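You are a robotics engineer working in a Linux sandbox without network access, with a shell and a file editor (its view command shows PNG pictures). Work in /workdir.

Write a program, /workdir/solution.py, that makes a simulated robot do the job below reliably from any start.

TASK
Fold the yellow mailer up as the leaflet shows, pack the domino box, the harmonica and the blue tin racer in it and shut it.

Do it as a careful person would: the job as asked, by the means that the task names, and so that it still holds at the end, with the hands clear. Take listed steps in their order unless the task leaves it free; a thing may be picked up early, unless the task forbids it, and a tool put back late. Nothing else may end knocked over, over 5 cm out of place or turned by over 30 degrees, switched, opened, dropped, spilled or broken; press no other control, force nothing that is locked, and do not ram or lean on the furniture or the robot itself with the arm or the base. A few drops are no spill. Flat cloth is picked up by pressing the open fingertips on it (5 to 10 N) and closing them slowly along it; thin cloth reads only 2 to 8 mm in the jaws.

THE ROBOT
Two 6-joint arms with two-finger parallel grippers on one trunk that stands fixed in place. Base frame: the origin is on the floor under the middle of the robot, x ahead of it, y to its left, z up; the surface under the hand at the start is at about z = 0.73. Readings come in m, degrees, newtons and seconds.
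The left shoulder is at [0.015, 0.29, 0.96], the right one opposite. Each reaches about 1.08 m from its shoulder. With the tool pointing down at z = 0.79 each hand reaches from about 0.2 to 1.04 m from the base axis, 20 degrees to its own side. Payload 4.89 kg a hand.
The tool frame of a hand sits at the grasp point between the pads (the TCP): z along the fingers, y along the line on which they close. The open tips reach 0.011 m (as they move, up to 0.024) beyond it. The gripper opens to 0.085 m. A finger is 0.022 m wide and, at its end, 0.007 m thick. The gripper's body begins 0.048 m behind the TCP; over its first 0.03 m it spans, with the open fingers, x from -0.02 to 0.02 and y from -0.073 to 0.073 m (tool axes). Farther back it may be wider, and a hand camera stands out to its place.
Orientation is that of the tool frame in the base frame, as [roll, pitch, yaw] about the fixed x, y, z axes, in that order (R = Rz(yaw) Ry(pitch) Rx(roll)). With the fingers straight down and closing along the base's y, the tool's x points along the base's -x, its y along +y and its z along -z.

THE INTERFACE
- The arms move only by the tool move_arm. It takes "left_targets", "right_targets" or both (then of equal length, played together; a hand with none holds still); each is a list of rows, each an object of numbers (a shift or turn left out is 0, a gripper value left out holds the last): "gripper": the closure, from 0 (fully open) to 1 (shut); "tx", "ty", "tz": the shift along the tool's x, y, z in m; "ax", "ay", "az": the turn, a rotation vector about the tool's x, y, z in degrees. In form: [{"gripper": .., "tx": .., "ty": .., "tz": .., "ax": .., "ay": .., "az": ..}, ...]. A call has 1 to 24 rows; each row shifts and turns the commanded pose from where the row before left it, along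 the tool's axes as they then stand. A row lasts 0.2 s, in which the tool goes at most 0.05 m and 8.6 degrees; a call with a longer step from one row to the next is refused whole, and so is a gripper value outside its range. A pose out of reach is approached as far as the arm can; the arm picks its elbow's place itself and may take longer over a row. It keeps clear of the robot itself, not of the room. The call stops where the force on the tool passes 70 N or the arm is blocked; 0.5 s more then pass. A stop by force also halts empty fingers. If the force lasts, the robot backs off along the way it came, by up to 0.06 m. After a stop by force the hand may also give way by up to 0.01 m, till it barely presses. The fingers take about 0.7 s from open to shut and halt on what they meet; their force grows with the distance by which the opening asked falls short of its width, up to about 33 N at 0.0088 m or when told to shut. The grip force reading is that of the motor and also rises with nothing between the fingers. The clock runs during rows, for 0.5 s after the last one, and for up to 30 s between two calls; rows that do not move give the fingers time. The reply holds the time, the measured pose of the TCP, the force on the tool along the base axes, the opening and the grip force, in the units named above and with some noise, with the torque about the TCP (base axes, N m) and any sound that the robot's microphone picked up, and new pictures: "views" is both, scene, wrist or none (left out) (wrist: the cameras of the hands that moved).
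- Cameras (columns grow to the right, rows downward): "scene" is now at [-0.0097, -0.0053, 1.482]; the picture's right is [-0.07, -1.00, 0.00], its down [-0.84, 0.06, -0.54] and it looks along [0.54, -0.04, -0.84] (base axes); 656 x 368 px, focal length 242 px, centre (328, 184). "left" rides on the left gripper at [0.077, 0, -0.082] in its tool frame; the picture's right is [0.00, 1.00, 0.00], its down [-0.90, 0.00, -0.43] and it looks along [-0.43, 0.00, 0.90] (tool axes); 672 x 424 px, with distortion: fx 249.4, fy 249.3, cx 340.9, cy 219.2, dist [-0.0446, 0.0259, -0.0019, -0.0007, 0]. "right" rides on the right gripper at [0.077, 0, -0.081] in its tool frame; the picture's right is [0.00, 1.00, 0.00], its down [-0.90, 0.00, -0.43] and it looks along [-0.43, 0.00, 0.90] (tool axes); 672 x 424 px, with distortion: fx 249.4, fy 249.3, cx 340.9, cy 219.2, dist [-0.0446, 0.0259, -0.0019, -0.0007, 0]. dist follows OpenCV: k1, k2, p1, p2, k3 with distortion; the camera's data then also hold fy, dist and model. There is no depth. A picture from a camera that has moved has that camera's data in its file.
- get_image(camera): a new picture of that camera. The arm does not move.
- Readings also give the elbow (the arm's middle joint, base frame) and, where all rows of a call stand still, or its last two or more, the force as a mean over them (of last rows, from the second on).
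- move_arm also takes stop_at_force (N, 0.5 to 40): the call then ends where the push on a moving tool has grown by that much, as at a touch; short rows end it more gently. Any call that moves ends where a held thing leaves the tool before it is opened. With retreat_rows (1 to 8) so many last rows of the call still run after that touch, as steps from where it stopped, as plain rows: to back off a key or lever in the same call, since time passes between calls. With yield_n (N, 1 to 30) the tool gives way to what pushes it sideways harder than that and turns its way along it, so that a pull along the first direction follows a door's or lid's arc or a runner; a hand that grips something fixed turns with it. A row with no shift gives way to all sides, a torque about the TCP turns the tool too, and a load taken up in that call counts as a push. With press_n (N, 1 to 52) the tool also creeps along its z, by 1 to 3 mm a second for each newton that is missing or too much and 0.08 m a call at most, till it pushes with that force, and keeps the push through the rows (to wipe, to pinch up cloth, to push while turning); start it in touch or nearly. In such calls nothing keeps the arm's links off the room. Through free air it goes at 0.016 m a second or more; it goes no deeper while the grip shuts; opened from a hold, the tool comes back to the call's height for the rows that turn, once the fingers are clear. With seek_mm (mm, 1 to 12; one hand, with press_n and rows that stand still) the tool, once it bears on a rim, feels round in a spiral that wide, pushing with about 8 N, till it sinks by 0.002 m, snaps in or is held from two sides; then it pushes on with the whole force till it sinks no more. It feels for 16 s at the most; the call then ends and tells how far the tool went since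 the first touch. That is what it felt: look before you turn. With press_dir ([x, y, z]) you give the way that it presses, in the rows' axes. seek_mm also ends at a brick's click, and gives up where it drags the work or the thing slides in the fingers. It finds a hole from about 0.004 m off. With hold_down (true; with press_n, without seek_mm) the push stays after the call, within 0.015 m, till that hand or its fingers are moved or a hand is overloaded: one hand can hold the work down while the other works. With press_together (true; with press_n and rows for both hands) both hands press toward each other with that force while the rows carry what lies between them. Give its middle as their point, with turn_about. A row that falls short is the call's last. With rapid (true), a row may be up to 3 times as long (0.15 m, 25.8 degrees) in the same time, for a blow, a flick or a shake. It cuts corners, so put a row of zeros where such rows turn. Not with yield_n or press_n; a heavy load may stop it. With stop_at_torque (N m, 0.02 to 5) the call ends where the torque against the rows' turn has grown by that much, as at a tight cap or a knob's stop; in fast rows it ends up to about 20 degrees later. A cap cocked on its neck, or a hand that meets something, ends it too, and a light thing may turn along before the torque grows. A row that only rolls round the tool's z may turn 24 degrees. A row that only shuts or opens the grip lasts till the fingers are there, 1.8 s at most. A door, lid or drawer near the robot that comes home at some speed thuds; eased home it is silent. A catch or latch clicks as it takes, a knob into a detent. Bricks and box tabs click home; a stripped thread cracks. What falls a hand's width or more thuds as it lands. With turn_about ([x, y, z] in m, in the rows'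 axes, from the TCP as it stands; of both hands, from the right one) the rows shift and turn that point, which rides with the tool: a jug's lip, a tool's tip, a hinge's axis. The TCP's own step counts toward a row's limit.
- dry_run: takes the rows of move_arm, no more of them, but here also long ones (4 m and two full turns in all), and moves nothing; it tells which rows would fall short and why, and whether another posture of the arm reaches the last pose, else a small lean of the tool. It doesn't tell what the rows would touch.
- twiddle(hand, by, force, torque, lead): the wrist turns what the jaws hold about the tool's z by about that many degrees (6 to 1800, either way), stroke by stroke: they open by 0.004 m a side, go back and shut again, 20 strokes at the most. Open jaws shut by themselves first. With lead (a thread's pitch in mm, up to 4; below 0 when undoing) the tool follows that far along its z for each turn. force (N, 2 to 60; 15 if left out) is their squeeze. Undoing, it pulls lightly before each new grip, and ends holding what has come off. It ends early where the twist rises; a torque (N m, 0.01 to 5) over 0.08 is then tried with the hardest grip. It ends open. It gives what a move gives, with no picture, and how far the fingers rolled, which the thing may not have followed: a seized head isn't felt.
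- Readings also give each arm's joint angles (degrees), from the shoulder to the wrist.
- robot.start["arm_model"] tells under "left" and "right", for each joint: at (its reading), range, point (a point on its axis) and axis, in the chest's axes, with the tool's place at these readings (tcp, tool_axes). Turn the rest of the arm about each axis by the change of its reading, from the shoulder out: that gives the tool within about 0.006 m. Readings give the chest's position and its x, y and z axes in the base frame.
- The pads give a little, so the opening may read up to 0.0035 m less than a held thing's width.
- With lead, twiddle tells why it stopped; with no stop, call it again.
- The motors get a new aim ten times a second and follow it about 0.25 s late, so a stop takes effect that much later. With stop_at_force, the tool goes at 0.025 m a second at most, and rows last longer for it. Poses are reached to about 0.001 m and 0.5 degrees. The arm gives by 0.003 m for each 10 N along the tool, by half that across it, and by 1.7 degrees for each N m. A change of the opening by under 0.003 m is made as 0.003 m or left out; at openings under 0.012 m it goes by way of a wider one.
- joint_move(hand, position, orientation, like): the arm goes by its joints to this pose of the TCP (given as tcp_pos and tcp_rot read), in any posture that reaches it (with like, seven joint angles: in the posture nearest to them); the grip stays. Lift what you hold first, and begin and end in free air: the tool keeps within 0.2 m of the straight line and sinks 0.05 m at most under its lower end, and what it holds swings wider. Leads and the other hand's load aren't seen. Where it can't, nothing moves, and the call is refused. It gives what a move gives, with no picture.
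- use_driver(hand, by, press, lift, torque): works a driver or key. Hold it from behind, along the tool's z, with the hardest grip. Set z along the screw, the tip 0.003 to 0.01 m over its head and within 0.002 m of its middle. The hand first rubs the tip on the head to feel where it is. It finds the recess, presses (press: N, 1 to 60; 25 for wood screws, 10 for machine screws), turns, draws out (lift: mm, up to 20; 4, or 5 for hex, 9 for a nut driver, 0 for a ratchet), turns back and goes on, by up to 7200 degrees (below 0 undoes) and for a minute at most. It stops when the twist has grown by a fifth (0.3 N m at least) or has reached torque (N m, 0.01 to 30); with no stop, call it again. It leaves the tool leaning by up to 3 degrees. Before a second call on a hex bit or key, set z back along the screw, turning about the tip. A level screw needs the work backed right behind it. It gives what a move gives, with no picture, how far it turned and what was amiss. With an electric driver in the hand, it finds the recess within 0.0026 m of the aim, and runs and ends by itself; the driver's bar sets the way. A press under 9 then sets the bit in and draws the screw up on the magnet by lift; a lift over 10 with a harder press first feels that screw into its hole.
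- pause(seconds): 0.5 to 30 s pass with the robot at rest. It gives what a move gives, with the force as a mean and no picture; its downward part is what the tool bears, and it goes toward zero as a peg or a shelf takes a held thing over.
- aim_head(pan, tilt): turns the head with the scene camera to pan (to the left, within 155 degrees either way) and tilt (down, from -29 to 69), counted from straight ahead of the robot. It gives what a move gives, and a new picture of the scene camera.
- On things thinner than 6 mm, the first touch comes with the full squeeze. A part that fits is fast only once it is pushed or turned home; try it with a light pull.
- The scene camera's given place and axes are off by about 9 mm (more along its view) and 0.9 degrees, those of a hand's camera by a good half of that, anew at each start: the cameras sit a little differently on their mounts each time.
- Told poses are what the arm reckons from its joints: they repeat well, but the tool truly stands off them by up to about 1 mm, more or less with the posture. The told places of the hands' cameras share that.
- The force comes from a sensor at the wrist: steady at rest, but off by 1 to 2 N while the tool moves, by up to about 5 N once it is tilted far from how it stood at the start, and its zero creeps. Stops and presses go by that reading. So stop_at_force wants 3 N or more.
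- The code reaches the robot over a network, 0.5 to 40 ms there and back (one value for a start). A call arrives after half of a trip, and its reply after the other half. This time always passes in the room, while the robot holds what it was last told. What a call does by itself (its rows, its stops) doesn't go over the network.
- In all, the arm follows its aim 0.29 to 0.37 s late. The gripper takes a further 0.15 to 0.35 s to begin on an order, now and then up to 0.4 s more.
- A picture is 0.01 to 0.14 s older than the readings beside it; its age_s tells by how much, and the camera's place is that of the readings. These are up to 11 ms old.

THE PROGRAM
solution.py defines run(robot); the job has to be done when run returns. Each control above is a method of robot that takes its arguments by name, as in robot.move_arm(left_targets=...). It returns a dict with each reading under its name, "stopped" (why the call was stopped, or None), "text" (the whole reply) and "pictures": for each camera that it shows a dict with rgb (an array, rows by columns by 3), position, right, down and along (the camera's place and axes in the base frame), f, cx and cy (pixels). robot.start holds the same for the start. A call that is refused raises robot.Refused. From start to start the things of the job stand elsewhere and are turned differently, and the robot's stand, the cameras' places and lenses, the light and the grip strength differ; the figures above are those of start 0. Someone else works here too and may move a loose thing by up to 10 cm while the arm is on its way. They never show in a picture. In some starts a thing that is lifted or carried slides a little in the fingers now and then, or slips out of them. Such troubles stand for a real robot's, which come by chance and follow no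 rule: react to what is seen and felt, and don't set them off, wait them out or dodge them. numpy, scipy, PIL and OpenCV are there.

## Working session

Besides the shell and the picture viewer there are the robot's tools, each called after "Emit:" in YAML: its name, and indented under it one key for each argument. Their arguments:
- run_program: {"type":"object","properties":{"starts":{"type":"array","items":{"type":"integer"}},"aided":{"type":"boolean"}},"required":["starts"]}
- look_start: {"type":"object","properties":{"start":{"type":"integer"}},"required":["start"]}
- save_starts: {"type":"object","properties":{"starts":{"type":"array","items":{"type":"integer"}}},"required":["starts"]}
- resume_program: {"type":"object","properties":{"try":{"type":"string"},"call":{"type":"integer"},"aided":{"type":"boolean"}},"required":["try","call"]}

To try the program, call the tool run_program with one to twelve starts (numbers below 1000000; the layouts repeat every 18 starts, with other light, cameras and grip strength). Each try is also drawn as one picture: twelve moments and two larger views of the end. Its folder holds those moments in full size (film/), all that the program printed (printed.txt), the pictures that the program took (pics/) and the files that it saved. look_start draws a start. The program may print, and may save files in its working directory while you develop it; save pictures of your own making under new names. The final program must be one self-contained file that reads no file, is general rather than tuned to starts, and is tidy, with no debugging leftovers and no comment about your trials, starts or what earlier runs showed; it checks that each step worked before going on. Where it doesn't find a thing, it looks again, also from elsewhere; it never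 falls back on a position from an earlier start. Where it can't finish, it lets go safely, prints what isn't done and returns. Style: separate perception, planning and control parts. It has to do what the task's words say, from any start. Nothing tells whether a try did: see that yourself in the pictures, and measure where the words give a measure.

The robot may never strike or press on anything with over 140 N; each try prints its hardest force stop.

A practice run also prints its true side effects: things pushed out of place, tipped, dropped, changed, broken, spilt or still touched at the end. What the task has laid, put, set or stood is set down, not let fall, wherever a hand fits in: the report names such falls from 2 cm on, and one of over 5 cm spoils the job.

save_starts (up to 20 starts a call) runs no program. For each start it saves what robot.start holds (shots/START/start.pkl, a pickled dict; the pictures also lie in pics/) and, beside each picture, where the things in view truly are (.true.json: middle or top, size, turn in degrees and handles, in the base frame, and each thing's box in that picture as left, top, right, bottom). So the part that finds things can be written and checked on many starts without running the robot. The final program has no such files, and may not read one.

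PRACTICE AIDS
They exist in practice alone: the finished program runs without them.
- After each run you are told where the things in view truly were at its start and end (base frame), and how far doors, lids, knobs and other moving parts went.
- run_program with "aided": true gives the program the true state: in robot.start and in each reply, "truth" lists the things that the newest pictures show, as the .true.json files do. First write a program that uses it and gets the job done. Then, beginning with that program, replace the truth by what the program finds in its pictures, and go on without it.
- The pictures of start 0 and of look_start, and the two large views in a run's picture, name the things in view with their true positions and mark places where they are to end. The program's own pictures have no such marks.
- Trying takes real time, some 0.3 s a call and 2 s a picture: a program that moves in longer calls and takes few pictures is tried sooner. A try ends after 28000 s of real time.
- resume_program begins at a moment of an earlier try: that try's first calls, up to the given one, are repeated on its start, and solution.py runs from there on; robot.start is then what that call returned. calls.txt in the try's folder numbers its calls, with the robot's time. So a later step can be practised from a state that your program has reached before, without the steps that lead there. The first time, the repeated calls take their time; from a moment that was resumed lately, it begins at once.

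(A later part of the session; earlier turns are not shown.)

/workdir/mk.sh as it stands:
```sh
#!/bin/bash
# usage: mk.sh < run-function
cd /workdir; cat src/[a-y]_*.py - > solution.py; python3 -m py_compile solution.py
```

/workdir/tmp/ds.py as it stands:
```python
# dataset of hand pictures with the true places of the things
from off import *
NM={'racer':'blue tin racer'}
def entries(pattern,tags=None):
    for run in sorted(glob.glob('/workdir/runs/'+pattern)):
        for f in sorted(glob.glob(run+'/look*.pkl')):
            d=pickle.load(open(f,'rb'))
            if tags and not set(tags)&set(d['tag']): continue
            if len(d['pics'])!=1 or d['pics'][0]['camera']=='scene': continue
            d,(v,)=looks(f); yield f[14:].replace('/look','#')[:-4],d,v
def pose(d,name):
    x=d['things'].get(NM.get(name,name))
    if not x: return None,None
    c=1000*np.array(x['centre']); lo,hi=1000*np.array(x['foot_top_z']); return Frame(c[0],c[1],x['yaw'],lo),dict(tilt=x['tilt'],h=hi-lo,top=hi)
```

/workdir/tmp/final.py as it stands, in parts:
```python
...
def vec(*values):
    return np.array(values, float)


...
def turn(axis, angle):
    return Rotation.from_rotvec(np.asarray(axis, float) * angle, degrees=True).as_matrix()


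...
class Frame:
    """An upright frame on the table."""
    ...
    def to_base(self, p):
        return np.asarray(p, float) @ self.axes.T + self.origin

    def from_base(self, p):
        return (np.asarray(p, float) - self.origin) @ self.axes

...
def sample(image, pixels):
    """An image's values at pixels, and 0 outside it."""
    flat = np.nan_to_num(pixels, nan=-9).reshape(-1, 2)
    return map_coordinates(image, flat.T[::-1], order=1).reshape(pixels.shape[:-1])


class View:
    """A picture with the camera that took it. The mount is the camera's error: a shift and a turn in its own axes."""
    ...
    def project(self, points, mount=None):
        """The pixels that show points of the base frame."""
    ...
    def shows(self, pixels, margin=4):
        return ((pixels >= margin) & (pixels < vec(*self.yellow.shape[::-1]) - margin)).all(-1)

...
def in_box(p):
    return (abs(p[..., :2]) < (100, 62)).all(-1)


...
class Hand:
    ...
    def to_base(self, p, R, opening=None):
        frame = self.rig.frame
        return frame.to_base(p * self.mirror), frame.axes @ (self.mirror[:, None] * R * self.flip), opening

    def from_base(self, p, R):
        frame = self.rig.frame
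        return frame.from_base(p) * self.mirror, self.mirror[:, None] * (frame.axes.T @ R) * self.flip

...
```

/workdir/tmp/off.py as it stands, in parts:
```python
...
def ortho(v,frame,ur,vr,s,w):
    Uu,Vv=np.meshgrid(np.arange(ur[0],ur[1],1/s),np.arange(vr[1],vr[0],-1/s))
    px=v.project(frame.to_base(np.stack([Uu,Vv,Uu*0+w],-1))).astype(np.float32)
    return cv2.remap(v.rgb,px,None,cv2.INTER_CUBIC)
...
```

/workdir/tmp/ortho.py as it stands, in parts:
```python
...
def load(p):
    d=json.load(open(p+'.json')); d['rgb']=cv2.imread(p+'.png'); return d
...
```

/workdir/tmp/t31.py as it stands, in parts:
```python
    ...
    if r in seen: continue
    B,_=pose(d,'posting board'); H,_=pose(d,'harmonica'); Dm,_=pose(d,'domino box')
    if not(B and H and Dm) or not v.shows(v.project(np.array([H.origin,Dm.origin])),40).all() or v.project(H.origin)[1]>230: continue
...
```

```bash
cd /workdir; cp -r src src_v2; cat > tmp/things2.py <<'E'


# ---------------------------------------------------------------- perception: the things to pack

BLUE, PALE, RED, BROWN, DARK = range(5)
MAT_COLOUR = vec(67, 96, 78)

# A face that a thing may turn upward has a height at which its marks are seen, marks, and whether it has dark ends,
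# which tell bare metal from white paper. A mark is a patch (its offset across, length, width) that has more of a
# feature than what lies on each side of it, by about the contrast given.
Face = namedtuple('Face', 'top marks dark_ends')

# A thing has a length, a width, a width where it is gripped, a place along U in the box, a lane that it has to stay in
# there, faces, and the least score that counts as a match.
Thing = namedtuple('Thing', 'name length width grip slot lane faces least')
THINGS = (Thing('domino box', 96, 50, 50, 1, (-30, 32),
                [Face(20, [(PALE, -10.5, 38, 19, 0.16), (RED, 12, 78, 11, 0.025)], False)], 0.44),
          Thing('harmonica', 102, 28, 28, -60, (-88, -30),
                [Face(17, [(PALE, 0, 100, 26, 0.13)], True), Face(28, [(BROWN, 0, 100, 8, 0.06)], True)], 0.58),
          Thing('racer', 85, 36, 24, 59, (32, 88), [Face(14, [(BLUE, 0, 81, 23, 0.6)], False)], 0.32))
BOARD = 8.0


def features(view, pixels):
    """Each feature at some pixels, with the colours balanced so that the mat has its usual one."""
    gains = MAT_COLOUR / np.median(view.rgb[::4, ::4][view.green[::4, ::4]], 0) if view.green.mean() > 0.01 else 1
    rgb = np.float32(gains * cv2.remap(cv2.GaussianBlur(view.rgb, (0, 0), BL), pixels, None, cv2.INTER_LINEAR, borderMode=cv2.BORDER_REPLICATE))
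    red, green, blue = rgb.transpose(2, 0, 1) / (rgb.sum(2) + 12)
    return (np.clip((blue - red - 0.07) / 0.1, 0, 1), -np.sqrt(np.ptp([red, green, blue], axis=0) + 0.01),
            np.clip(red - green, 0, 1), np.clip(red - green - 0.6 * abs(green - blue), 0, 1), -np.log(rgb.sum(2) + 12))
BL=0.7

def square(count, step):
    span = np.arange(-count, count + 1) * step
    return np.stack(np.meshgrid(span, span, 0, indexing='ij'), -1)[:, :, 0]


def likeness(images, face, yaw, step):
    """For each place, how well all sides of a face's marks stand out if it lies there at a yaw: up to about 1."""
    def patch(u, v, length, width):
        inside = np.clip(0.5 - np.maximum(abs(along - u) - length / 2, abs(across - v) - width / 2) / step, 0, 1)
        return np.float32(inside / inside.sum())

    def contrast(feature, usual, inner, outer):
        return np.tanh(cv2.matchTemplate(images[feature], patch(*inner) - patch(*outer), cv2.TM_CCORR) / usual)

    along, across, _ = np.moveaxis(square(int(62 / step), step) @ turn(W, yaw), -1, 0)
    sides, shade = [], [1]
    for feature, v, length, width, usual in face.marks:
        for end in (-1, 1):
            half, tip = end * length / 4, end * length / 2
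            sides += [contrast(feature, usual, (half, v, length / 2, width), (half, v + flank, length / 2, 6))
                      for flank in (-width / 2 - 4, width / 2 + 4)]
            sides.append(contrast(feature, usual, (tip - 8 * end, v, 16, width), (tip + 4 * end, v, 6, width)))
    if face.dark_ends:
        shade = [np.maximum(*[contrast(DARK, 0.4, (tip, 0, 9, width + 2), (tip, flank, 9, 6)) for flank in (-21, 21)])
                 for tip in (-46, 46)]
    return (np.min(sides, 0) + np.mean(sides, 0)) / 2 - 0.6 * np.clip(0.3 - np.max(shade, 0), 0, 0.5)


def spot(view, face, centre, radius, step, yaws, allowed=lambda places: True):
    """The best match of a face of a thing that lies at the centre's height within a radius of it: its frame and score."""
    rim = int(62 / step)
    places = centre + square(int(radius / step) + rim, step)
    pixels = view.project(places + W * face.top).astype(np.float32)
    images = features(view, pixels)
    places, pixels = places[rim:-rim, rim:-rim], pixels[rim:-rim, rim:-rim]
    scores = np.array([likeness(images, face, yaw, step) for yaw in yaws])
    scores *= view.shows(pixels, 10) & (np.linalg.norm(places - centre, axis=-1) <= radius) & allowed(places)
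    best, *at = np.unravel_index(scores.argmax(), scores.shape)
    x, y, z = places[tuple(at)]
    return Frame(x, y, yaws[best], z), scores.max()
E
cd tmp; cat > t32.py <<'E'
# collect samples
from ds import *
S=[]
for pat,tags,k in(('063_*',['shoot'],1),('05[1569]_*',['find_on_table','find_in_box'],1),('061_*',['find_on_table','find_in_box'],1),('04[789]_*',['find_on_table','find_in_box'],1)):
    for n,d,v in entries(pat,tags):
        S.append(dict(n=n,pic=d['pics'][0],mount=v.mount,frame=d['true'] or d['frame'],things={k:x for k,x in d['things'].items() if 'mailer' not in k},box='find_in_box' in d['tag'],flat=pat[:3]=='063'))
print(len(S),sum(s['box'] for s in S)); pickle.dump(S,open('samples.pkl','wb'))
E
python t32.py; cat > t33.py <<'E'
from ds import *
import multiprocessing as mp
cv2.setNumThreads(1)
exec(open(os.environ.get('SRC','things2.py')).read()); exec(os.environ.get('X',''))
S=pickle.load(open('samples.pkl','rb')); name=sys.argv[1]; box=int(sys.argv[2]); th=next(t for t in THINGS if t.name.startswith(name))
S=[s for s in S if s['box']==box][::int(sys.argv[3])]
def one(i):
    s=S[i]; v=View('right',s['pic'],s['mount']); F=Frame(*s['frame']); P,x=pose(s,th.name); out=[]
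    if not P: return out
    if box: c=F.to_base(W*2.7); R=90; ok=lambda Q:(abs(F.from_base(Q)[...,:2])<(84,50)).all(-1)
    else:
        c=v.position+v.axes[2]*(738-v.position[2])/v.axes[2][2]; R=150 if v.position[2]>950 else 100; ok=lambda Q:~in_box(F.from_base(Q)) if not s['flat'] else True
    px=v.project(P.to_base([(-50,0,15),(50,0,15)])); vis=np.linalg.norm(P.origin[:2]-c[:2])<R-10 and v.shows(px,10).all() and (px[:,1].max()<255 or box) and (not box or in_box(F.from_base(P.origin)))
    for k,face in enumerate(th.faces):
        if box and hasattr(face,'dark_ends'): face=face._replace(dark_ends=False)
        far=lambda Q:ok(Q)&(np.linalg.norm(Q[...,:2]-P.origin[:2],axis=-1)>40)
        def two(al,r,c):
            co=spot(v,face,c,r,3,np.arange(0,360 if name[0]=='d' else 180,10),al)[0]; return spot(v,face,co.origin,6,1,co.yaw+np.arange(-8,8.1,2))
        Q,sc=two(far,R,c); out.append(('false',k,float(sc),s['n'],Q.origin,Q.yaw,i))
        if vis and (len(th.faces)==1 or k==(60<x['tilt']<120)):
            Q,sc=two(lambda Q:True,15,vec(*P.origin[:2],c[2])); out.append(('true',k,float(sc),s['n'],Q.origin,Q.yaw,i,P.from_base(Q.origin)[:2]))
    return out
with mp.Pool(2) as p: R=sum(p.map(one,range(len(S))),[])
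rows=[]
for k in range(len(th.faces)):
    for kind in('true','false'):
        r=sorted([x for x in R if x[0]==kind and x[1]==k],key=lambda x:x[2],reverse=kind=='false')
        if not r: continue
        print(k,kind,len(r),'pct',np.percentile([x[2] for x in r],[5,25,50,75,95]).round(2),[(round(x[2],2),x[3][2:3]+x[3][9:]) for x in r[:8]])
        T=[]
        for x in r[:8]:
            s=S[x[6]]; im=np.uint8(np.clip(ortho(View('right',s['pic'],s['mount']),Frame(*x[4][:2],x[5],x[4][2]),(-70,70),(-45,45),1.4,th.faces[k].top),0,255))[:,:,::-1].copy(); cv2.putText(im,f'{x[2]:.2f} {x[3][9:]}',(2,12),0,.42,(255,255,255),1); T.append(im)
        rows.append(np.hstack(T+[T[0]*0]*(8-len(T))))
cv2.imwrite(os.environ.get('O','a.png'),np.vstack(rows))
E
time python t33.py harm 0 2
```

```text
461 112
0 true 48 pct [0.5 0.7 0.8 0.8 1. ] [(0.35, '3101#126'), (0.36, '3101#154'), (0.36, '3101#104'), (0.64, '3101#176'), (0.68, '38#095'), (0.69, '33#134'), (0.7, '33#172'), (0.71, '33#105')]
0 false 175 pct [0.2 0.3 0.5 0.5 0.6] [(0.79, '3102#088'), (0.71, '316#078'), (0.71, '33#217'), (0.69, '316#204'), (0.68, '33#038'), (0.67, '316#038'), (0.65, '316#160'), (0.64, '38#205')]
1 true 4 pct [0.7 0.7 0.7 0.7 0.7] [(0.65, '316#144'), (0.65, '316#160'), (0.65, '3102#159'), (0.7, '316#094')]
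1 false 175 pct [0.  0.1 0.3 0.3 0.4] [(0.83, '3101#154'), (0.81, '3101#038'), (0.73, '3101#088'), (0.5, '3101#198'), (0.48, '522#312'), (0.47, '751#414'), (0.46, '151#318'), (0.44, '3105#126')]
real	0m26.721s
user	0m51.253s
sys	0m0.426s
```

View /workdir/tmp/a.png

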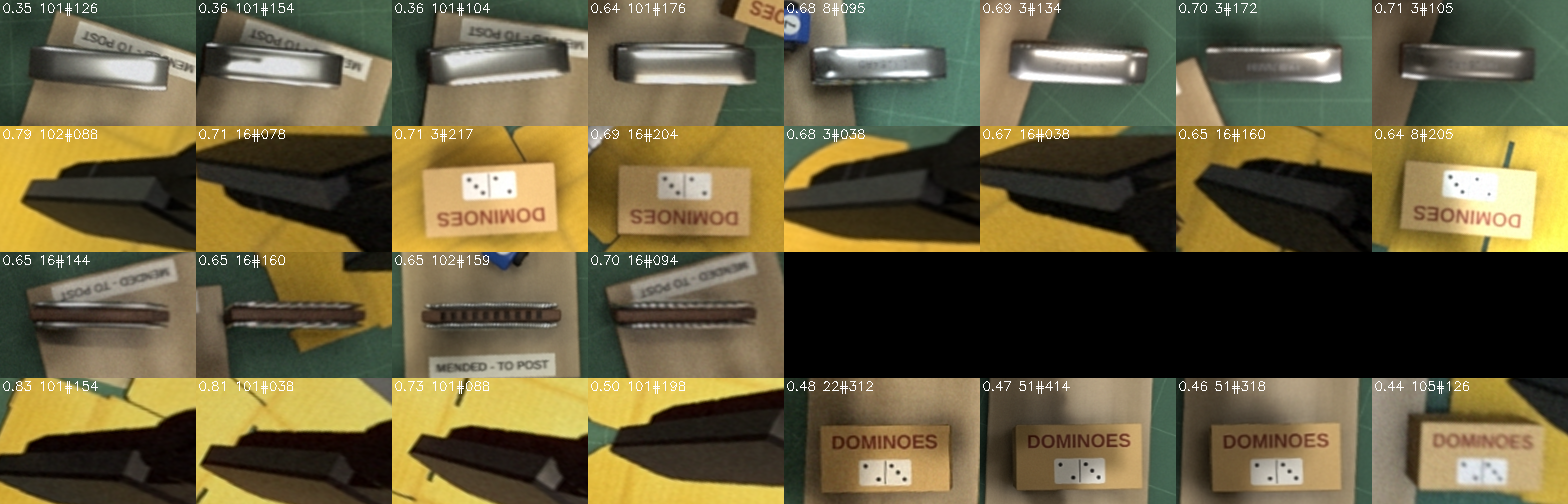

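```bash
cd /workdir/tmp; python - <<'E'
s=open('things2.py').read()
s=s.replace("scores *= view.shows(pixels, 10) &","scores *= view.shows(pixels, 10) & (pixels[..., 1] < view.centre[1] + 50) &")
open('things2.py','w').write(s)
s=open('t33.py').read()
s=s.replace("        def two(","""        Dm,_=pose(s,'domino box')
        if name[0]!='d' and Dm: far=lambda Q:ok(Q)&(np.linalg.norm(Q[...,:2]-P.origin[:2],axis=-1)>40)&(abs(Dm.from_base(Q)[...,:2])>(48,25)).any(-1)
        def two(""")
open('t33.py','w').write(s)
E
python t33.py harm 0 1; cat > t34.py <<'E'
from ds import *
exec(open('things2.py').read())
S=[s for s in pickle.load(open('samples.pkl','rb')) if not s['box']]; A={'h':[],'l':[]}
for s in S:
    v=View('right',s['pic'],s['mount']); P,x=pose(s,'harmonica'); B,_=pose(s,'posting board')
    C=[('h',P,17)] if P and abs(x['tilt']-90)>40 else []
    if B:
        L=[Frame(*B.to_base((0,k*123,0))[:2],B.yaw,738) for k in(-1,1)]
        br=[sample(v.rgb.sum(2),v.project(l.to_base([(u,0,0) for u in range(-40,41,4)]))).mean()/ (1+sample(v.rgb.sum(2),v.project(l.to_base([(u,0,0) for u in(-62,62)]))).mean()) for l in L]
        if max(br)>1.1: C.append(('l',L[int(np.argmax(br))],17))
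    for k,Q,top in C:
        px=v.project(Q.to_base([(-55,0,15),(55,0,15)]))
        if not(v.shows(px,20).all() and px[:,1].max()<250) or np.linalg.norm((Q.origin-v.position)[:2])>200: continue
        face=THINGS[1].faces[0]._replace(dark_ends=False)
        R,sc=spot(v,face,Q.origin,12 if k=='l' else 4,2,Q.yaw+np.arange(-4,4.1,4))
        if k=='l' and (sc<.4 or (P and np.linalg.norm(P.origin-R.origin)<40)): continue
        im=np.log(ortho(v,R,(-60,60),(-30,30),1,top).sum(2)+12)
        b=cv2.blur(im,(3,3)); core=b[30-13:30+13,60-51:60+51]; ring=np.r_[b[4:10,10:110].ravel(),b[50:56,10:110].ravel()]
        sh=max(max(im[30+f-3:30+f+3,60+t-4:60+t+5].mean() for f in(-21,21))-im[16:44,60+t-4:60+t+5].mean() for t in(-46,46))
        rim=np.r_[core[:5].ravel(),core[-5:].ravel(),core[:,:6].ravel(),core[:,-6:].ravel()]
        A[k].append((sc,sh,np.median(ring)-np.percentile(core,3),np.percentile(core,97)-np.percentile(core,3),np.median(ring)-np.percentile(rim,10),np.median(core)-np.median(ring)))
for k,a in A.items():
    print(k,len(a)); print(np.percentile(a,[0,3,10,50,90,97,100],axis=0).T.round(2).tolist())
E
python t34.py
```

```text
0 true 65 pct [0.7 0.7 0.8 0.8 1. ] [(0.35, '3101#126'), (0.36, '3101#154'), (0.36, '3101#104'), (0.64, '3101#176'), (0.68, '38#095'), (0.68, '165#261'), (0.69, '33#134'), (0.7, '33#172')]
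0 false 349 pct [0.2 0.3 0.3 0.5 0.6] [(0.64, '142#303'), (0.64, '660#303'), (0.64, '660#317'), (0.63, '3101#176'), (0.62, '3101#192'), (0.61, '316#041'), (0.6, '737#353'), (0.6, '3101#195')]
1 true 5 pct [0.7 0.7 0.7 0.7 0.7] [(0.65, '316#144'), (0.65, '316#160'), (0.65, '3102#159'), (0.7, '316#094'), (0.75, '316#147')]
1 false 349 pct [0.  0.1 0.1 0.1 0.2] [(0.33, '316#022'), (0.31, '660#257'), (0.3, '3101#022'), (0.3, '3101#088'), (0.3, '3101#038'), (0.29, '535#253'), (0.29, '661#273'), (0.28, '3105#022')]
h 64
[[0.35, 0.38, 0.64, 0.75, 0.98, 0.98, 0.99], [-0.35, 0.11, 0.24, 0.52, 0.78, 0.97, 1.0], [-0.01, 0.19, 0.33, 0.8, 1.11, 1.32, 1.59], [1.05, 1.14, 1.29, 1.56, 1.84, 1.96, 2.2], [-0.12, 0.14, 0.29, 0.74, 1.03, 1.16, 1.46], [-0.79, -0.66, -0.48, -0.02, 0.37, 0.54, 0.72]]
l 80
[[0.48, 0.53, 0.57, 0.63, 0.66, 0.67, 0.7], [-0.18, -0.16, -0.14, -0.06, 0.02, 0.13, 0.21], [-0.08, 0.03, 0.13, 0.3, 0.49, 0.57, 0.59], [0.66, 0.78, 0.95, 1.11, 1.25, 1.31, 1.56], [-0.15, -0.01, 0.1, 0.26, 0.44, 0.52, 0.57], [0.22, 0.27, 0.39, 0.51, 0.61, 0.64, 0.69]]/workdir/tmp/t34.py:17: RuntimeWarning: invalid value encountered in log
  im=np.log(ortho(v,R,(-60,60),(-30,30),1,top).sum(2)+12)
```

View /workdir/tmp/a.png

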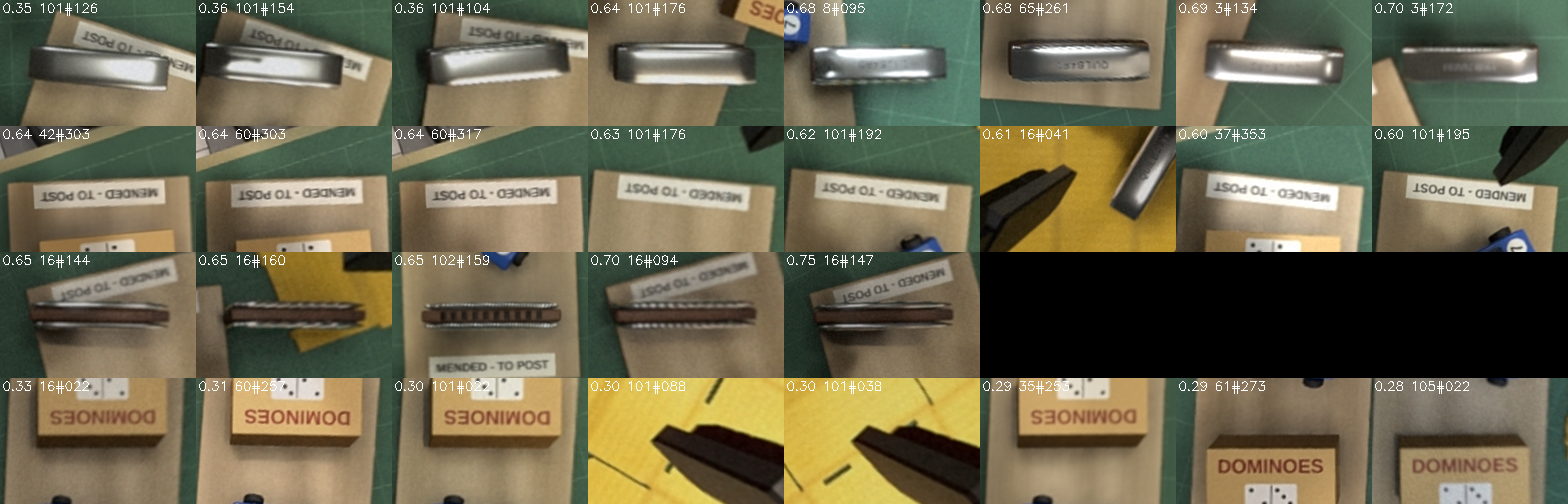

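```bash
cd /workdir/tmp; python - <<'E'
s=open('things2.py').read()
s=s.replace("(tip, 0, 9, width + 2), (tip, flank, 9, 6)) for flank in (-21, 21)])","(tip, 0, EL, min(width,EW)), (tip, flank, 9, 6)) for flank in (-21, 21)])").replace("for tip in (-46, 46)]","for tip in (-ET, ET)]").replace("0.6 * np.clip(0.3 - np.max(shade, 0), 0, 0.5)","PS * np.clip(PT - np.max(shade, 0), 0, 0.6)").replace("BL=0.7","BL=0.7;EL=9;EW=12;ET=46;PS=.8;PT=.3")
open('things2.py','w').write(s)
s=open('t33.py').read()
s=s.replace("for k,face in enumerate(th.faces):","for k,face in enumerate(th.faces[:int(os.environ.get('NF',9))]):").replace(".round(2),[",".round(2).tolist(),[")
open('t33.py','w').write(s)
E
NF=1 python t33.py harm 0 1; NF=1 O=b.png X="ET=44;EL=14" python t33.py harm 0 1
```

```text
0 true 65 pct [0.65, 0.73, 0.77, 0.83, 0.98] [(0.35, '3101#126'), (0.36, '3101#104'), (0.39, '3101#154'), (0.64, '3101#176'), (0.68, '38#095'), (0.68, '165#261'), (0.69, '33#134'), (0.7, '33#172')]
0 false 349 pct [0.21, 0.26, 0.34, 0.47, 0.55] [(0.63, '660#317'), (0.62, '660#303'), (0.61, '316#041'), (0.61, '142#303'), (0.6, '3101#176'), (0.59, '3102#091'), (0.58, '520#309'), (0.58, '3101#195')]
0 true 65 pct [0.65, 0.73, 0.77, 0.83, 0.98] [(0.35, '3101#126'), (0.36, '3101#104'), (0.39, '3101#154'), (0.64, '3101#176'), (0.68, '38#095'), (0.68, '165#261'), (0.69, '33#134'), (0.7, '33#172')]
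0 false 349 pct [0.21, 0.26, 0.33, 0.45, 0.53] [(0.61, '660#303'), (0.61, '316#041'), (0.6, '142#303'), (0.59, '3102#091'), (0.58, '660#317'), (0.58, '520#309'), (0.57, '316#081'), (0.56, '3101#176')]
```

View /workdir/tmp/a.png

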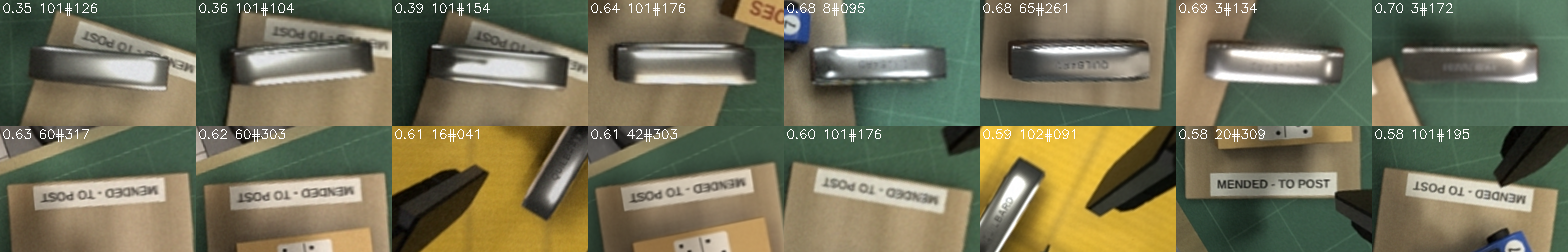

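```bash
cd /workdir/tmp; python - <<'E'
s=open('things2.py').read()
a=s.index("def features"); b=s.index("BL=0.7")
s=s[:a]+'''def features(view, pixels):
    """Each feature at some pixels, with the colours balanced so that the mat has its usual one."""
    gains = MAT_COLOUR / np.median(view.rgb[::4, ::4][view.green[::4, ::4]], 0) if view.green.mean() > 0.01 else 1
    smooth = cv2.GaussianBlur(np.float32(view.rgb * gains), (0, 0), BL)
    rgb, unprinted = (cv2.remap(image, pixels, None, cv2.INTER_LINEAR, borderMode=cv2.BORDER_REPLICATE)
                      for image in (smooth, cv2.morphologyEx(smooth.sum(2), cv2.MORPH_CLOSE, np.ones((KC, KC)))))
    red, green, blue = rgb.transpose(2, 0, 1) / (rgb.sum(2) + 12)
    return (np.clip((blue - red - 0.07) / 0.1, 0, 1), -np.sqrt(np.ptp([red, green, blue], axis=0) + 0.01),
            np.clip(red - green, 0, 1), np.clip(red - green - 0.6 * abs(green - blue), 0, 1), -np.log(unprinted + 12))
KC=5;'''+s[b:]
s=s.replace("(BROWN, 0, 100, 8, 0.06)","(BROWN, 0, 100, 8, 0.045)")
open('things2.py','w').write(s)
E
NF=1 X="ET=44;EL=12;KC=5" python t33.py harm 0 1; NF=1 O=b.png X="ET=44;EL=12;KC=7;PT=.25" python t33.py harm 0 1;  O=c.png python t33.py harm 1 1; O=d.png python t33.py racer 0 2;  O=e.png python t33.py racer 1 2; O=f.png python t33.py dom 0 3; O=g.png python t33.py dom 1 2; python -c "
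import cv2,numpy as np
cv2.imwrite('h.png',np.vstack([cv2.imread(x+'.png') for x in 'cdfg']))"
```

```text
0 true 65 pct [0.65, 0.73, 0.77, 0.83, 0.98] [(0.35, '3101#126'), (0.36, '3101#104'), (0.39, '3101#154'), (0.64, '3101#176'), (0.68, '38#095'), (0.68, '165#261'), (0.69, '33#134'), (0.7, '33#172')]
0 false 349 pct [0.21, 0.26, 0.33, 0.44, 0.52] [(0.61, '316#041'), (0.6, '660#303'), (0.59, '3102#091'), (0.58, '660#317'), (0.58, '520#309'), (0.58, '142#303'), (0.57, '316#081'), (0.56, '33#041')]
0 true 65 pct [0.65, 0.73, 0.77, 0.83, 0.98] [(0.35, '3101#126'), (0.36, '3101#104'), (0.39, '3101#154'), (0.64, '3101#176'), (0.68, '38#095'), (0.68, '165#261'), (0.69, '33#134'), (0.7, '33#172')]
0 false 349 pct [0.21, 0.26, 0.33, 0.45, 0.52] [(0.61, '660#303'), (0.61, '316#041'), (0.6, '142#303'), (0.59, '3102#091'), (0.58, '660#317'), (0.58, '520#309'), (0.57, '316#081'), (0.56, '3101#176')]
0 true 110 pct [0.85, 0.89, 0.91, 0.92, 0.95] [(0.79, '151#337'), (0.81, '751#382'), (0.81, '751#430'), (0.82, '151#278'), (0.83, '151#314'), (0.83, '751#406'), (0.86, '165#335'), (0.86, '165#329')]
0 false 112 pct [0.3, 0.36, 0.43, 0.57, 0.68] [(0.75, '157#325'), (0.75, '157#357'), (0.73, '157#351'), (0.73, '157#348'), (0.72, '157#354'), (0.69, '522#308'), (0.68, '142#328'), (0.68, '142#331')]
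1 false 112 pct [0.02, 0.06, 0.17, 0.2, 0.24] [(0.35, '670#315'), (0.29, '670#338'), (0.28, '151#337'), (0.27, '670#344'), (0.26, '670#347'), (0.24, '666#321'), (0.23, '127#367'), (0.23, '670#341')]
0 true 70 pct [0.55, 0.65, 0.74, 0.78, 0.81] [(0.49, '33#044'), (0.5, '531#326'), (0.54, '662#273'), (0.55, '316#044'), (0.55, '127#325'), (0.55, '38#044'), (0.57, '38#101'), (0.58, '316#166')]
0 false 175 pct [0.0, 0.0, 0.2, 0.22, 0.24] [(0.27, '3101#132'), (0.26, '316#144'), (0.25, '3105#082'), (0.25, '535#276'), (0.25, '157#309'), (0.25, '3101#022'), (0.24, '316#022'), (0.24, '535#253')]
0 true 48 pct [0.7, 0.73, 0.74, 0.77, 0.8] [(0.67, '157#325'), (0.67, '157#357'), (0.69, '157#351'), (0.72, '741#365'), (0.72, '531#345'), (0.72, '660#345'), (0.73, '737#348'), (0.73, '660#299')]
0 false 56 pct [0.0, 0.2, 0.21, 0.21, 0.22] [(0.22, '531#345'), (0.22, '531#377'), (0.22, '662#292'), (0.22, '165#303'), (0.22, '531#371'), (0.22, '165#329'), (0.22, '165#335'), (0.22, '662#324')]
0 true 31 pct [0.81, 0.86, 0.87, 0.9, 0.92] [(0.8, '316#072'), (0.8, '38#044'), (0.81, '3105#066'), (0.84, '316#138'), (0.85, '128#345'), (0.85, '528#339'), (0.85, '151#318'), (0.85, '535#276')]
0 false 117 pct [0.19, 0.24, 0.26, 0.3, 0.35] [(0.5, '38#117'), (0.4, '3102#085'), (0.39, '316#147'), (0.38, '33#092'), (0.36, '38#025'), (0.36, '3105#146'), (0.35, '665#294'), (0.35, '531#326')]
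0 true 31 pct [0.88, 0.9, 0.91, 0.91, 0.92] [(0.87, '157#357'), (0.87, '157#351'), (0.88, '741#365'), (0.89, '118#348'), (0.89, '522#334'), (0.89, '522#340'), (0.9, '670#341'), (0.9, '670#347')]
0 false 56 pct [0.22, 0.29, 0.4, 0.47, 0.51] [(0.53, '118#348'), (0.51, '528#384'), (0.51, '670#347'), (0.51, '522#340'), (0.5, '670#341'), (0.49, '660#345'), (0.49, '661#341'), (0.49, '661#347')]
```

View /workdir/tmp/h.png

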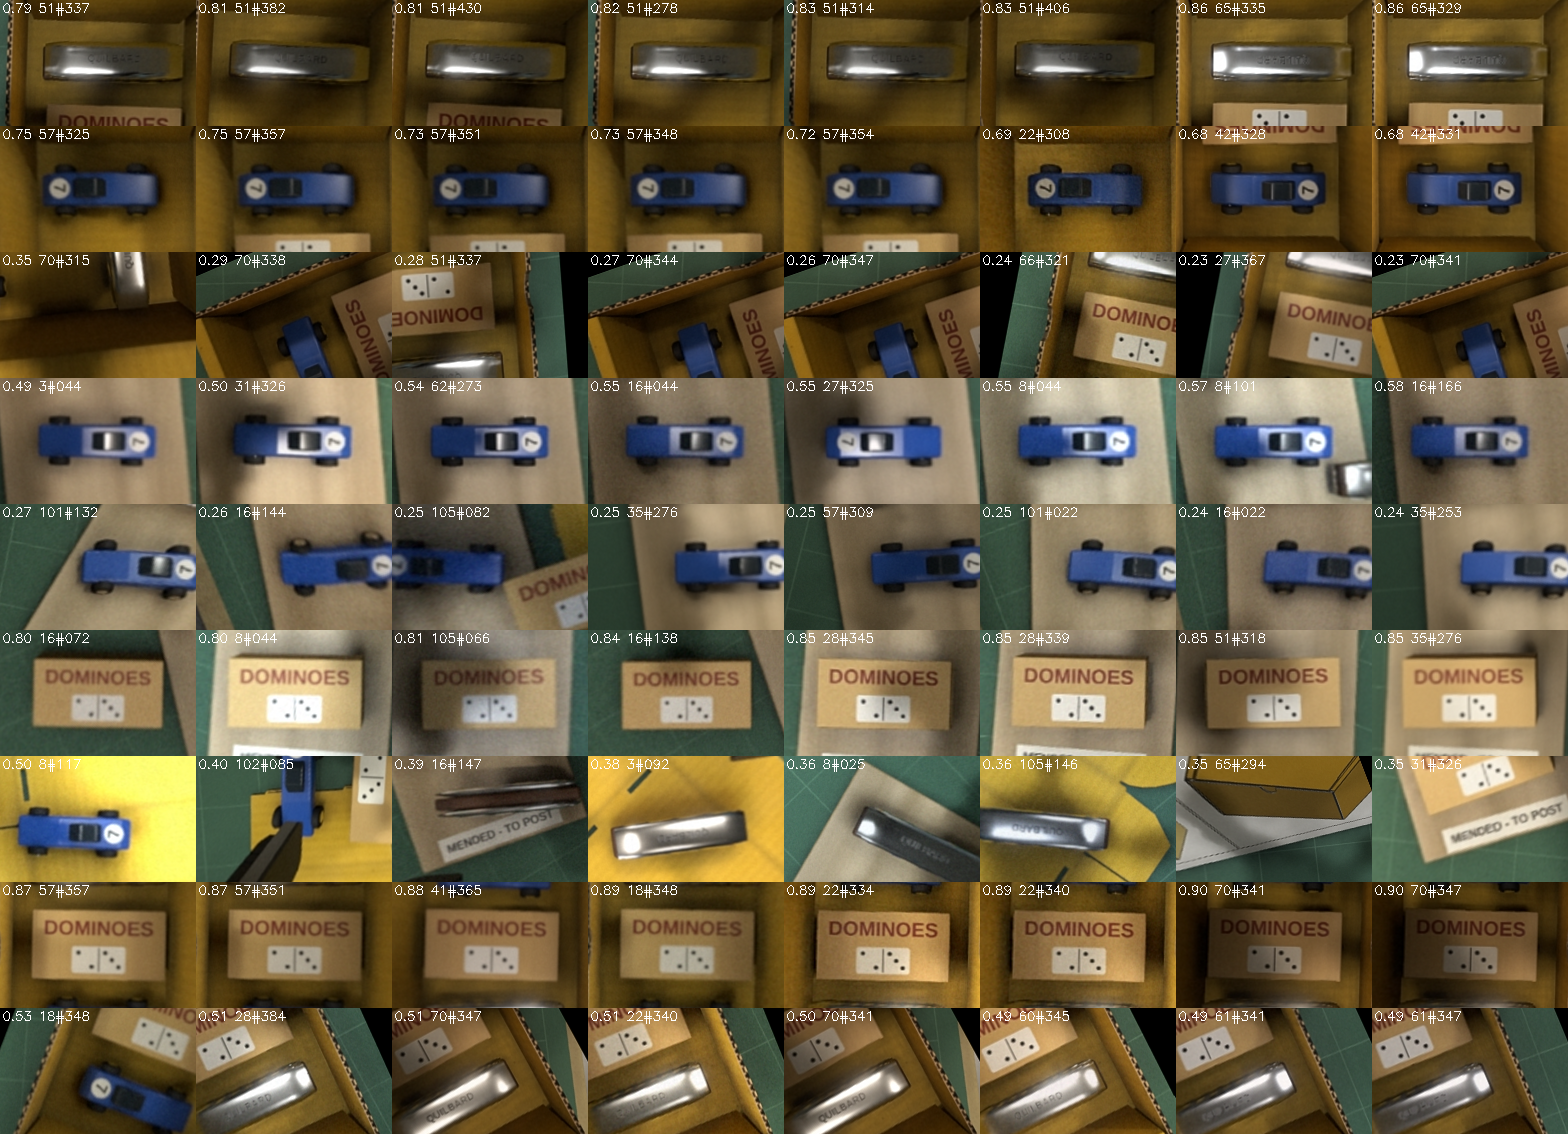

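```bash
cd /workdir; sed -n 172,184p src/d_plan.py; sed -n 260,352p src/d_plan.py; cat res.sh; cat lg.sh; cat tmp/ed.py
```

```text
    gap = front - on_lid(lid, 0)
    ahead = gap @ lid_axes(lid)[0]
    rear = on_lid(lid, np.sqrt(opening ** 2 - gap @ gap + ahead ** 2) - ahead)
    _, across, up = rear - front
    return astride(rear, np.degrees(np.arctan2(up, across)), opening)


GATE = vec(225, -10, 115)
OVER_BOX = vec(0, 45, 150), UPRIGHT


def in_box(p):
    return (abs(p[..., :2]) < (100, 62)).all(-1)
        away = np.hypot(wrist[..., 0], wrist[..., 1])
        heading = np.arctan2(wrist[..., 1], wrist[..., 0]) + np.arcsin(np.minimum(133 / away, 1))
        axis = np.stack([np.sin(heading), -np.cos(heading), 0 * heading], -1)
        bend = np.linalg.norm(np.cross(axis, z), axis=-1)
        link = np.cross(axis, z) / bend[..., None]
        line = wrist - 133 * axis - 100 * link
        span = np.linalg.norm(line, axis=-1)
        rise = (np.arcsin(line[..., 2] / span)
                + np.arccos(np.clip((UPPER_ARM ** 2 - FOREARM ** 2 + span ** 2) / (2 * UPPER_ARM * span), -1, 1)))
        upper = np.cross(W, axis) * np.cos(rise)[..., None] + W * np.sin(rise)[..., None]
        fold = off_line(126 * axis + 100 * link - 20 * z, (UPPER_ARM * upper - line) / FOREARM, FOREARM)
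        roll = np.degrees(np.arccos(np.clip((x * link).sum(-1), -1, 1)))
        self.wrist, self.shoulder, self.upper = (SHOULDER + wrist) * mirror, (SHOULDER + 138 * axis) * mirror, upper * mirror
        self.spare = np.min([span - 178, 806 - span, away - 170, 300 * (bend - 0.3), 2 * (roll - 8), 5 * (fold - 135),
                             points[..., 0] - 202, self.wrist[..., 0] - 165], 0)

    def room(self, other):
        """The mm to spare between this arm's wrist and the other one's upper arm."""
        return off_line(self.wrist - other.shoulder, other.upper, UPPER_ARM) - 165


class Places:
    """The frames to which the mailer might be slid, nearest first."""

    def __init__(self, frame, room):
        shifts = np.arange(-240, 241, 12.0)
        moves = np.stack(np.meshgrid(shifts, shifts, np.arange(-50, 51, 5.0)), -1).reshape(-1, 3)
        self.frame, self.room = frame, room
        self.moves = moves[np.argsort(self.cost(moves), kind='stable')]

    @staticmethod
    def cost(moves):
        return np.linalg.norm(moves * (1, 1, 2.5), axis=-1)

    def frames(self, moves):
        return (self.frame.to_base(moves * (1, 1, 0)),
                Rotation.from_rotvec(W * (self.frame.yaw + moves[:, 2:]), degrees=True).as_matrix())

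    def least(self, distances, moves, points):
        origins, axes = self.frames(moves)
        return np.min([self.room.at(distances, origins + axes @ vec(u, v, 0)) for u, v in points], 0)

    def postures(self, moves, arm, side, poses):
        (origins, axes), mirror = self.frames(moves), vec(side, 1, 1)
        return [Posture(arm, origins + axes @ (p * mirror), axes @ (R * mirror[:, None])) for p, R in poses]

    def spare(self, moves, stage, side):
        """The mm that moves leave to spare for working a stage from a side."""
        spots, bases = ([(u * side, v) for u, v in points] for points in (stage.spots, stage.bases))
        spares = [self.least(self.room.space, moves, stage.outline + spots) - 8,
                  2 * self.least(self.room.support, moves, BOX + bases) - 8]
        for hold, *work in stage.phases:
            workers = self.postures(moves, side, side, [*work, PARK])
            holders = self.postures(moves, -side, side, [hold, backed(hold, 110), OTHER_PARK])
            spares += [posture.spare for posture in workers + holders]
            spares += [np.minimum(one.room(other), other.room(one)) for one in workers for other in holders]
        return np.min(spares, 0)

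    def spare_in_tow(self, moves, arm, grip):
        """The mm that an arm has to spare in making moves with a grip on the mailer."""
        other = Posture(-arm, *retired(-arm))
        return np.min([np.minimum(posture.spare, posture.room(other)) for part in (0, 1)
                       for posture in self.postures(moves * part, arm, arm, [grip, shifted(grip, W * 100)])], 0)

    def spare_either_way(self, moves, stage):
        return np.max([self.spare(moves, stage, side) for side in stage.sides], 0)

    def side_for(self, stage, margin):
        """The side from which a stage can be worked as the mailer lies, or None."""
        return next((side for side in stage.sides if self.spare(self.moves[:1], stage, side)[0] > margin), None)

    def open_moves(self, outline, grip):
        """The moves that an arm can make, that run into nothing and that leave the box on the mat."""
        clear = min(self.least(self.room.space, self.moves[:1], outline)[0], 6) - 1
        moves = self.moves[self.least(self.room.support, self.moves, BOX) > 4]
        for part in (0.25, 0.5, 0.75):
            moves = moves[self.least(self.room.space, moves * part, outline) > clear]
        return moves[np.max([self.spare_in_tow(moves, arm, grip) for arm in HANDS], 0) > 0]

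    def best(self, stages, grip, least):
        """The shortest move that suits the first stage and as many of those after it as can be, and the arm to make it."""
        moves = self.open_moves(stages[0].outline, grip)
        spares = self.spare_either_way(moves, stages[0])
        margin = min(least + 10, spares.max(initial=LEAST_SPARE) - 4)
        if margin < max(self.spare_either_way(self.moves[:1], stages[0])[0], LEAST_SPARE):
            return None, None
        moves = moves[spares > margin]
        for stage in stages[1:]:
            better = moves[self.spare_either_way(moves, stage) > margin]
            if not len(better) or self.cost(better[0]) > self.cost(moves[0]) + 40:
                break
            moves = better
        return moves[0], max(HANDS, key=lambda arm: self.spare_in_tow(moves[:1], arm, grip)[0])
#!/bin/bash
# usage: res.sh RUN CALL FIRST LAST   (stdin: optional def f(j))
cd /workdir; H=$(python3 - <<P
import pickle,zlib
print(zlib.compress(open('runs/$1/state%03d.pkl'%int('$2'),'rb').read(),9).hex())
P
)
{ echo f=None; cat; echo; echo "run=dev($3,$4,($2,'$H'),f)"; } | ./mk.sh
#!/bin/bash
# usage: lg.sh RUN [regex of extra lines]
grep -E "^(==|FAILED|=- .*(see|err \[ *-?([3-9]|[0-9]{2})))|>> .*(limit|blocked|thud|crack)${2:+|$2}" /workdir/runs/$1/log.txt | cut -c1-${W:-170}
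def sub(path,*pairs):
    path='/workdir/src/'+path; s=open(path).read()
    for a,b in pairs:
        assert s.count(a)==1,(path,a,s.count(a)); s=s.replace(a,b)
    open(path,'w').write(s)
def cut(path,a,b,new):
    path='/workdir/src/'+path; s=open(path).read(); assert s.count(a)==1,(a,s.count(a)); i=s.index(a); k=s.index(b,i) if b else len(s)
    open(path,'w').write(s[:i]+new+s[k:])
```

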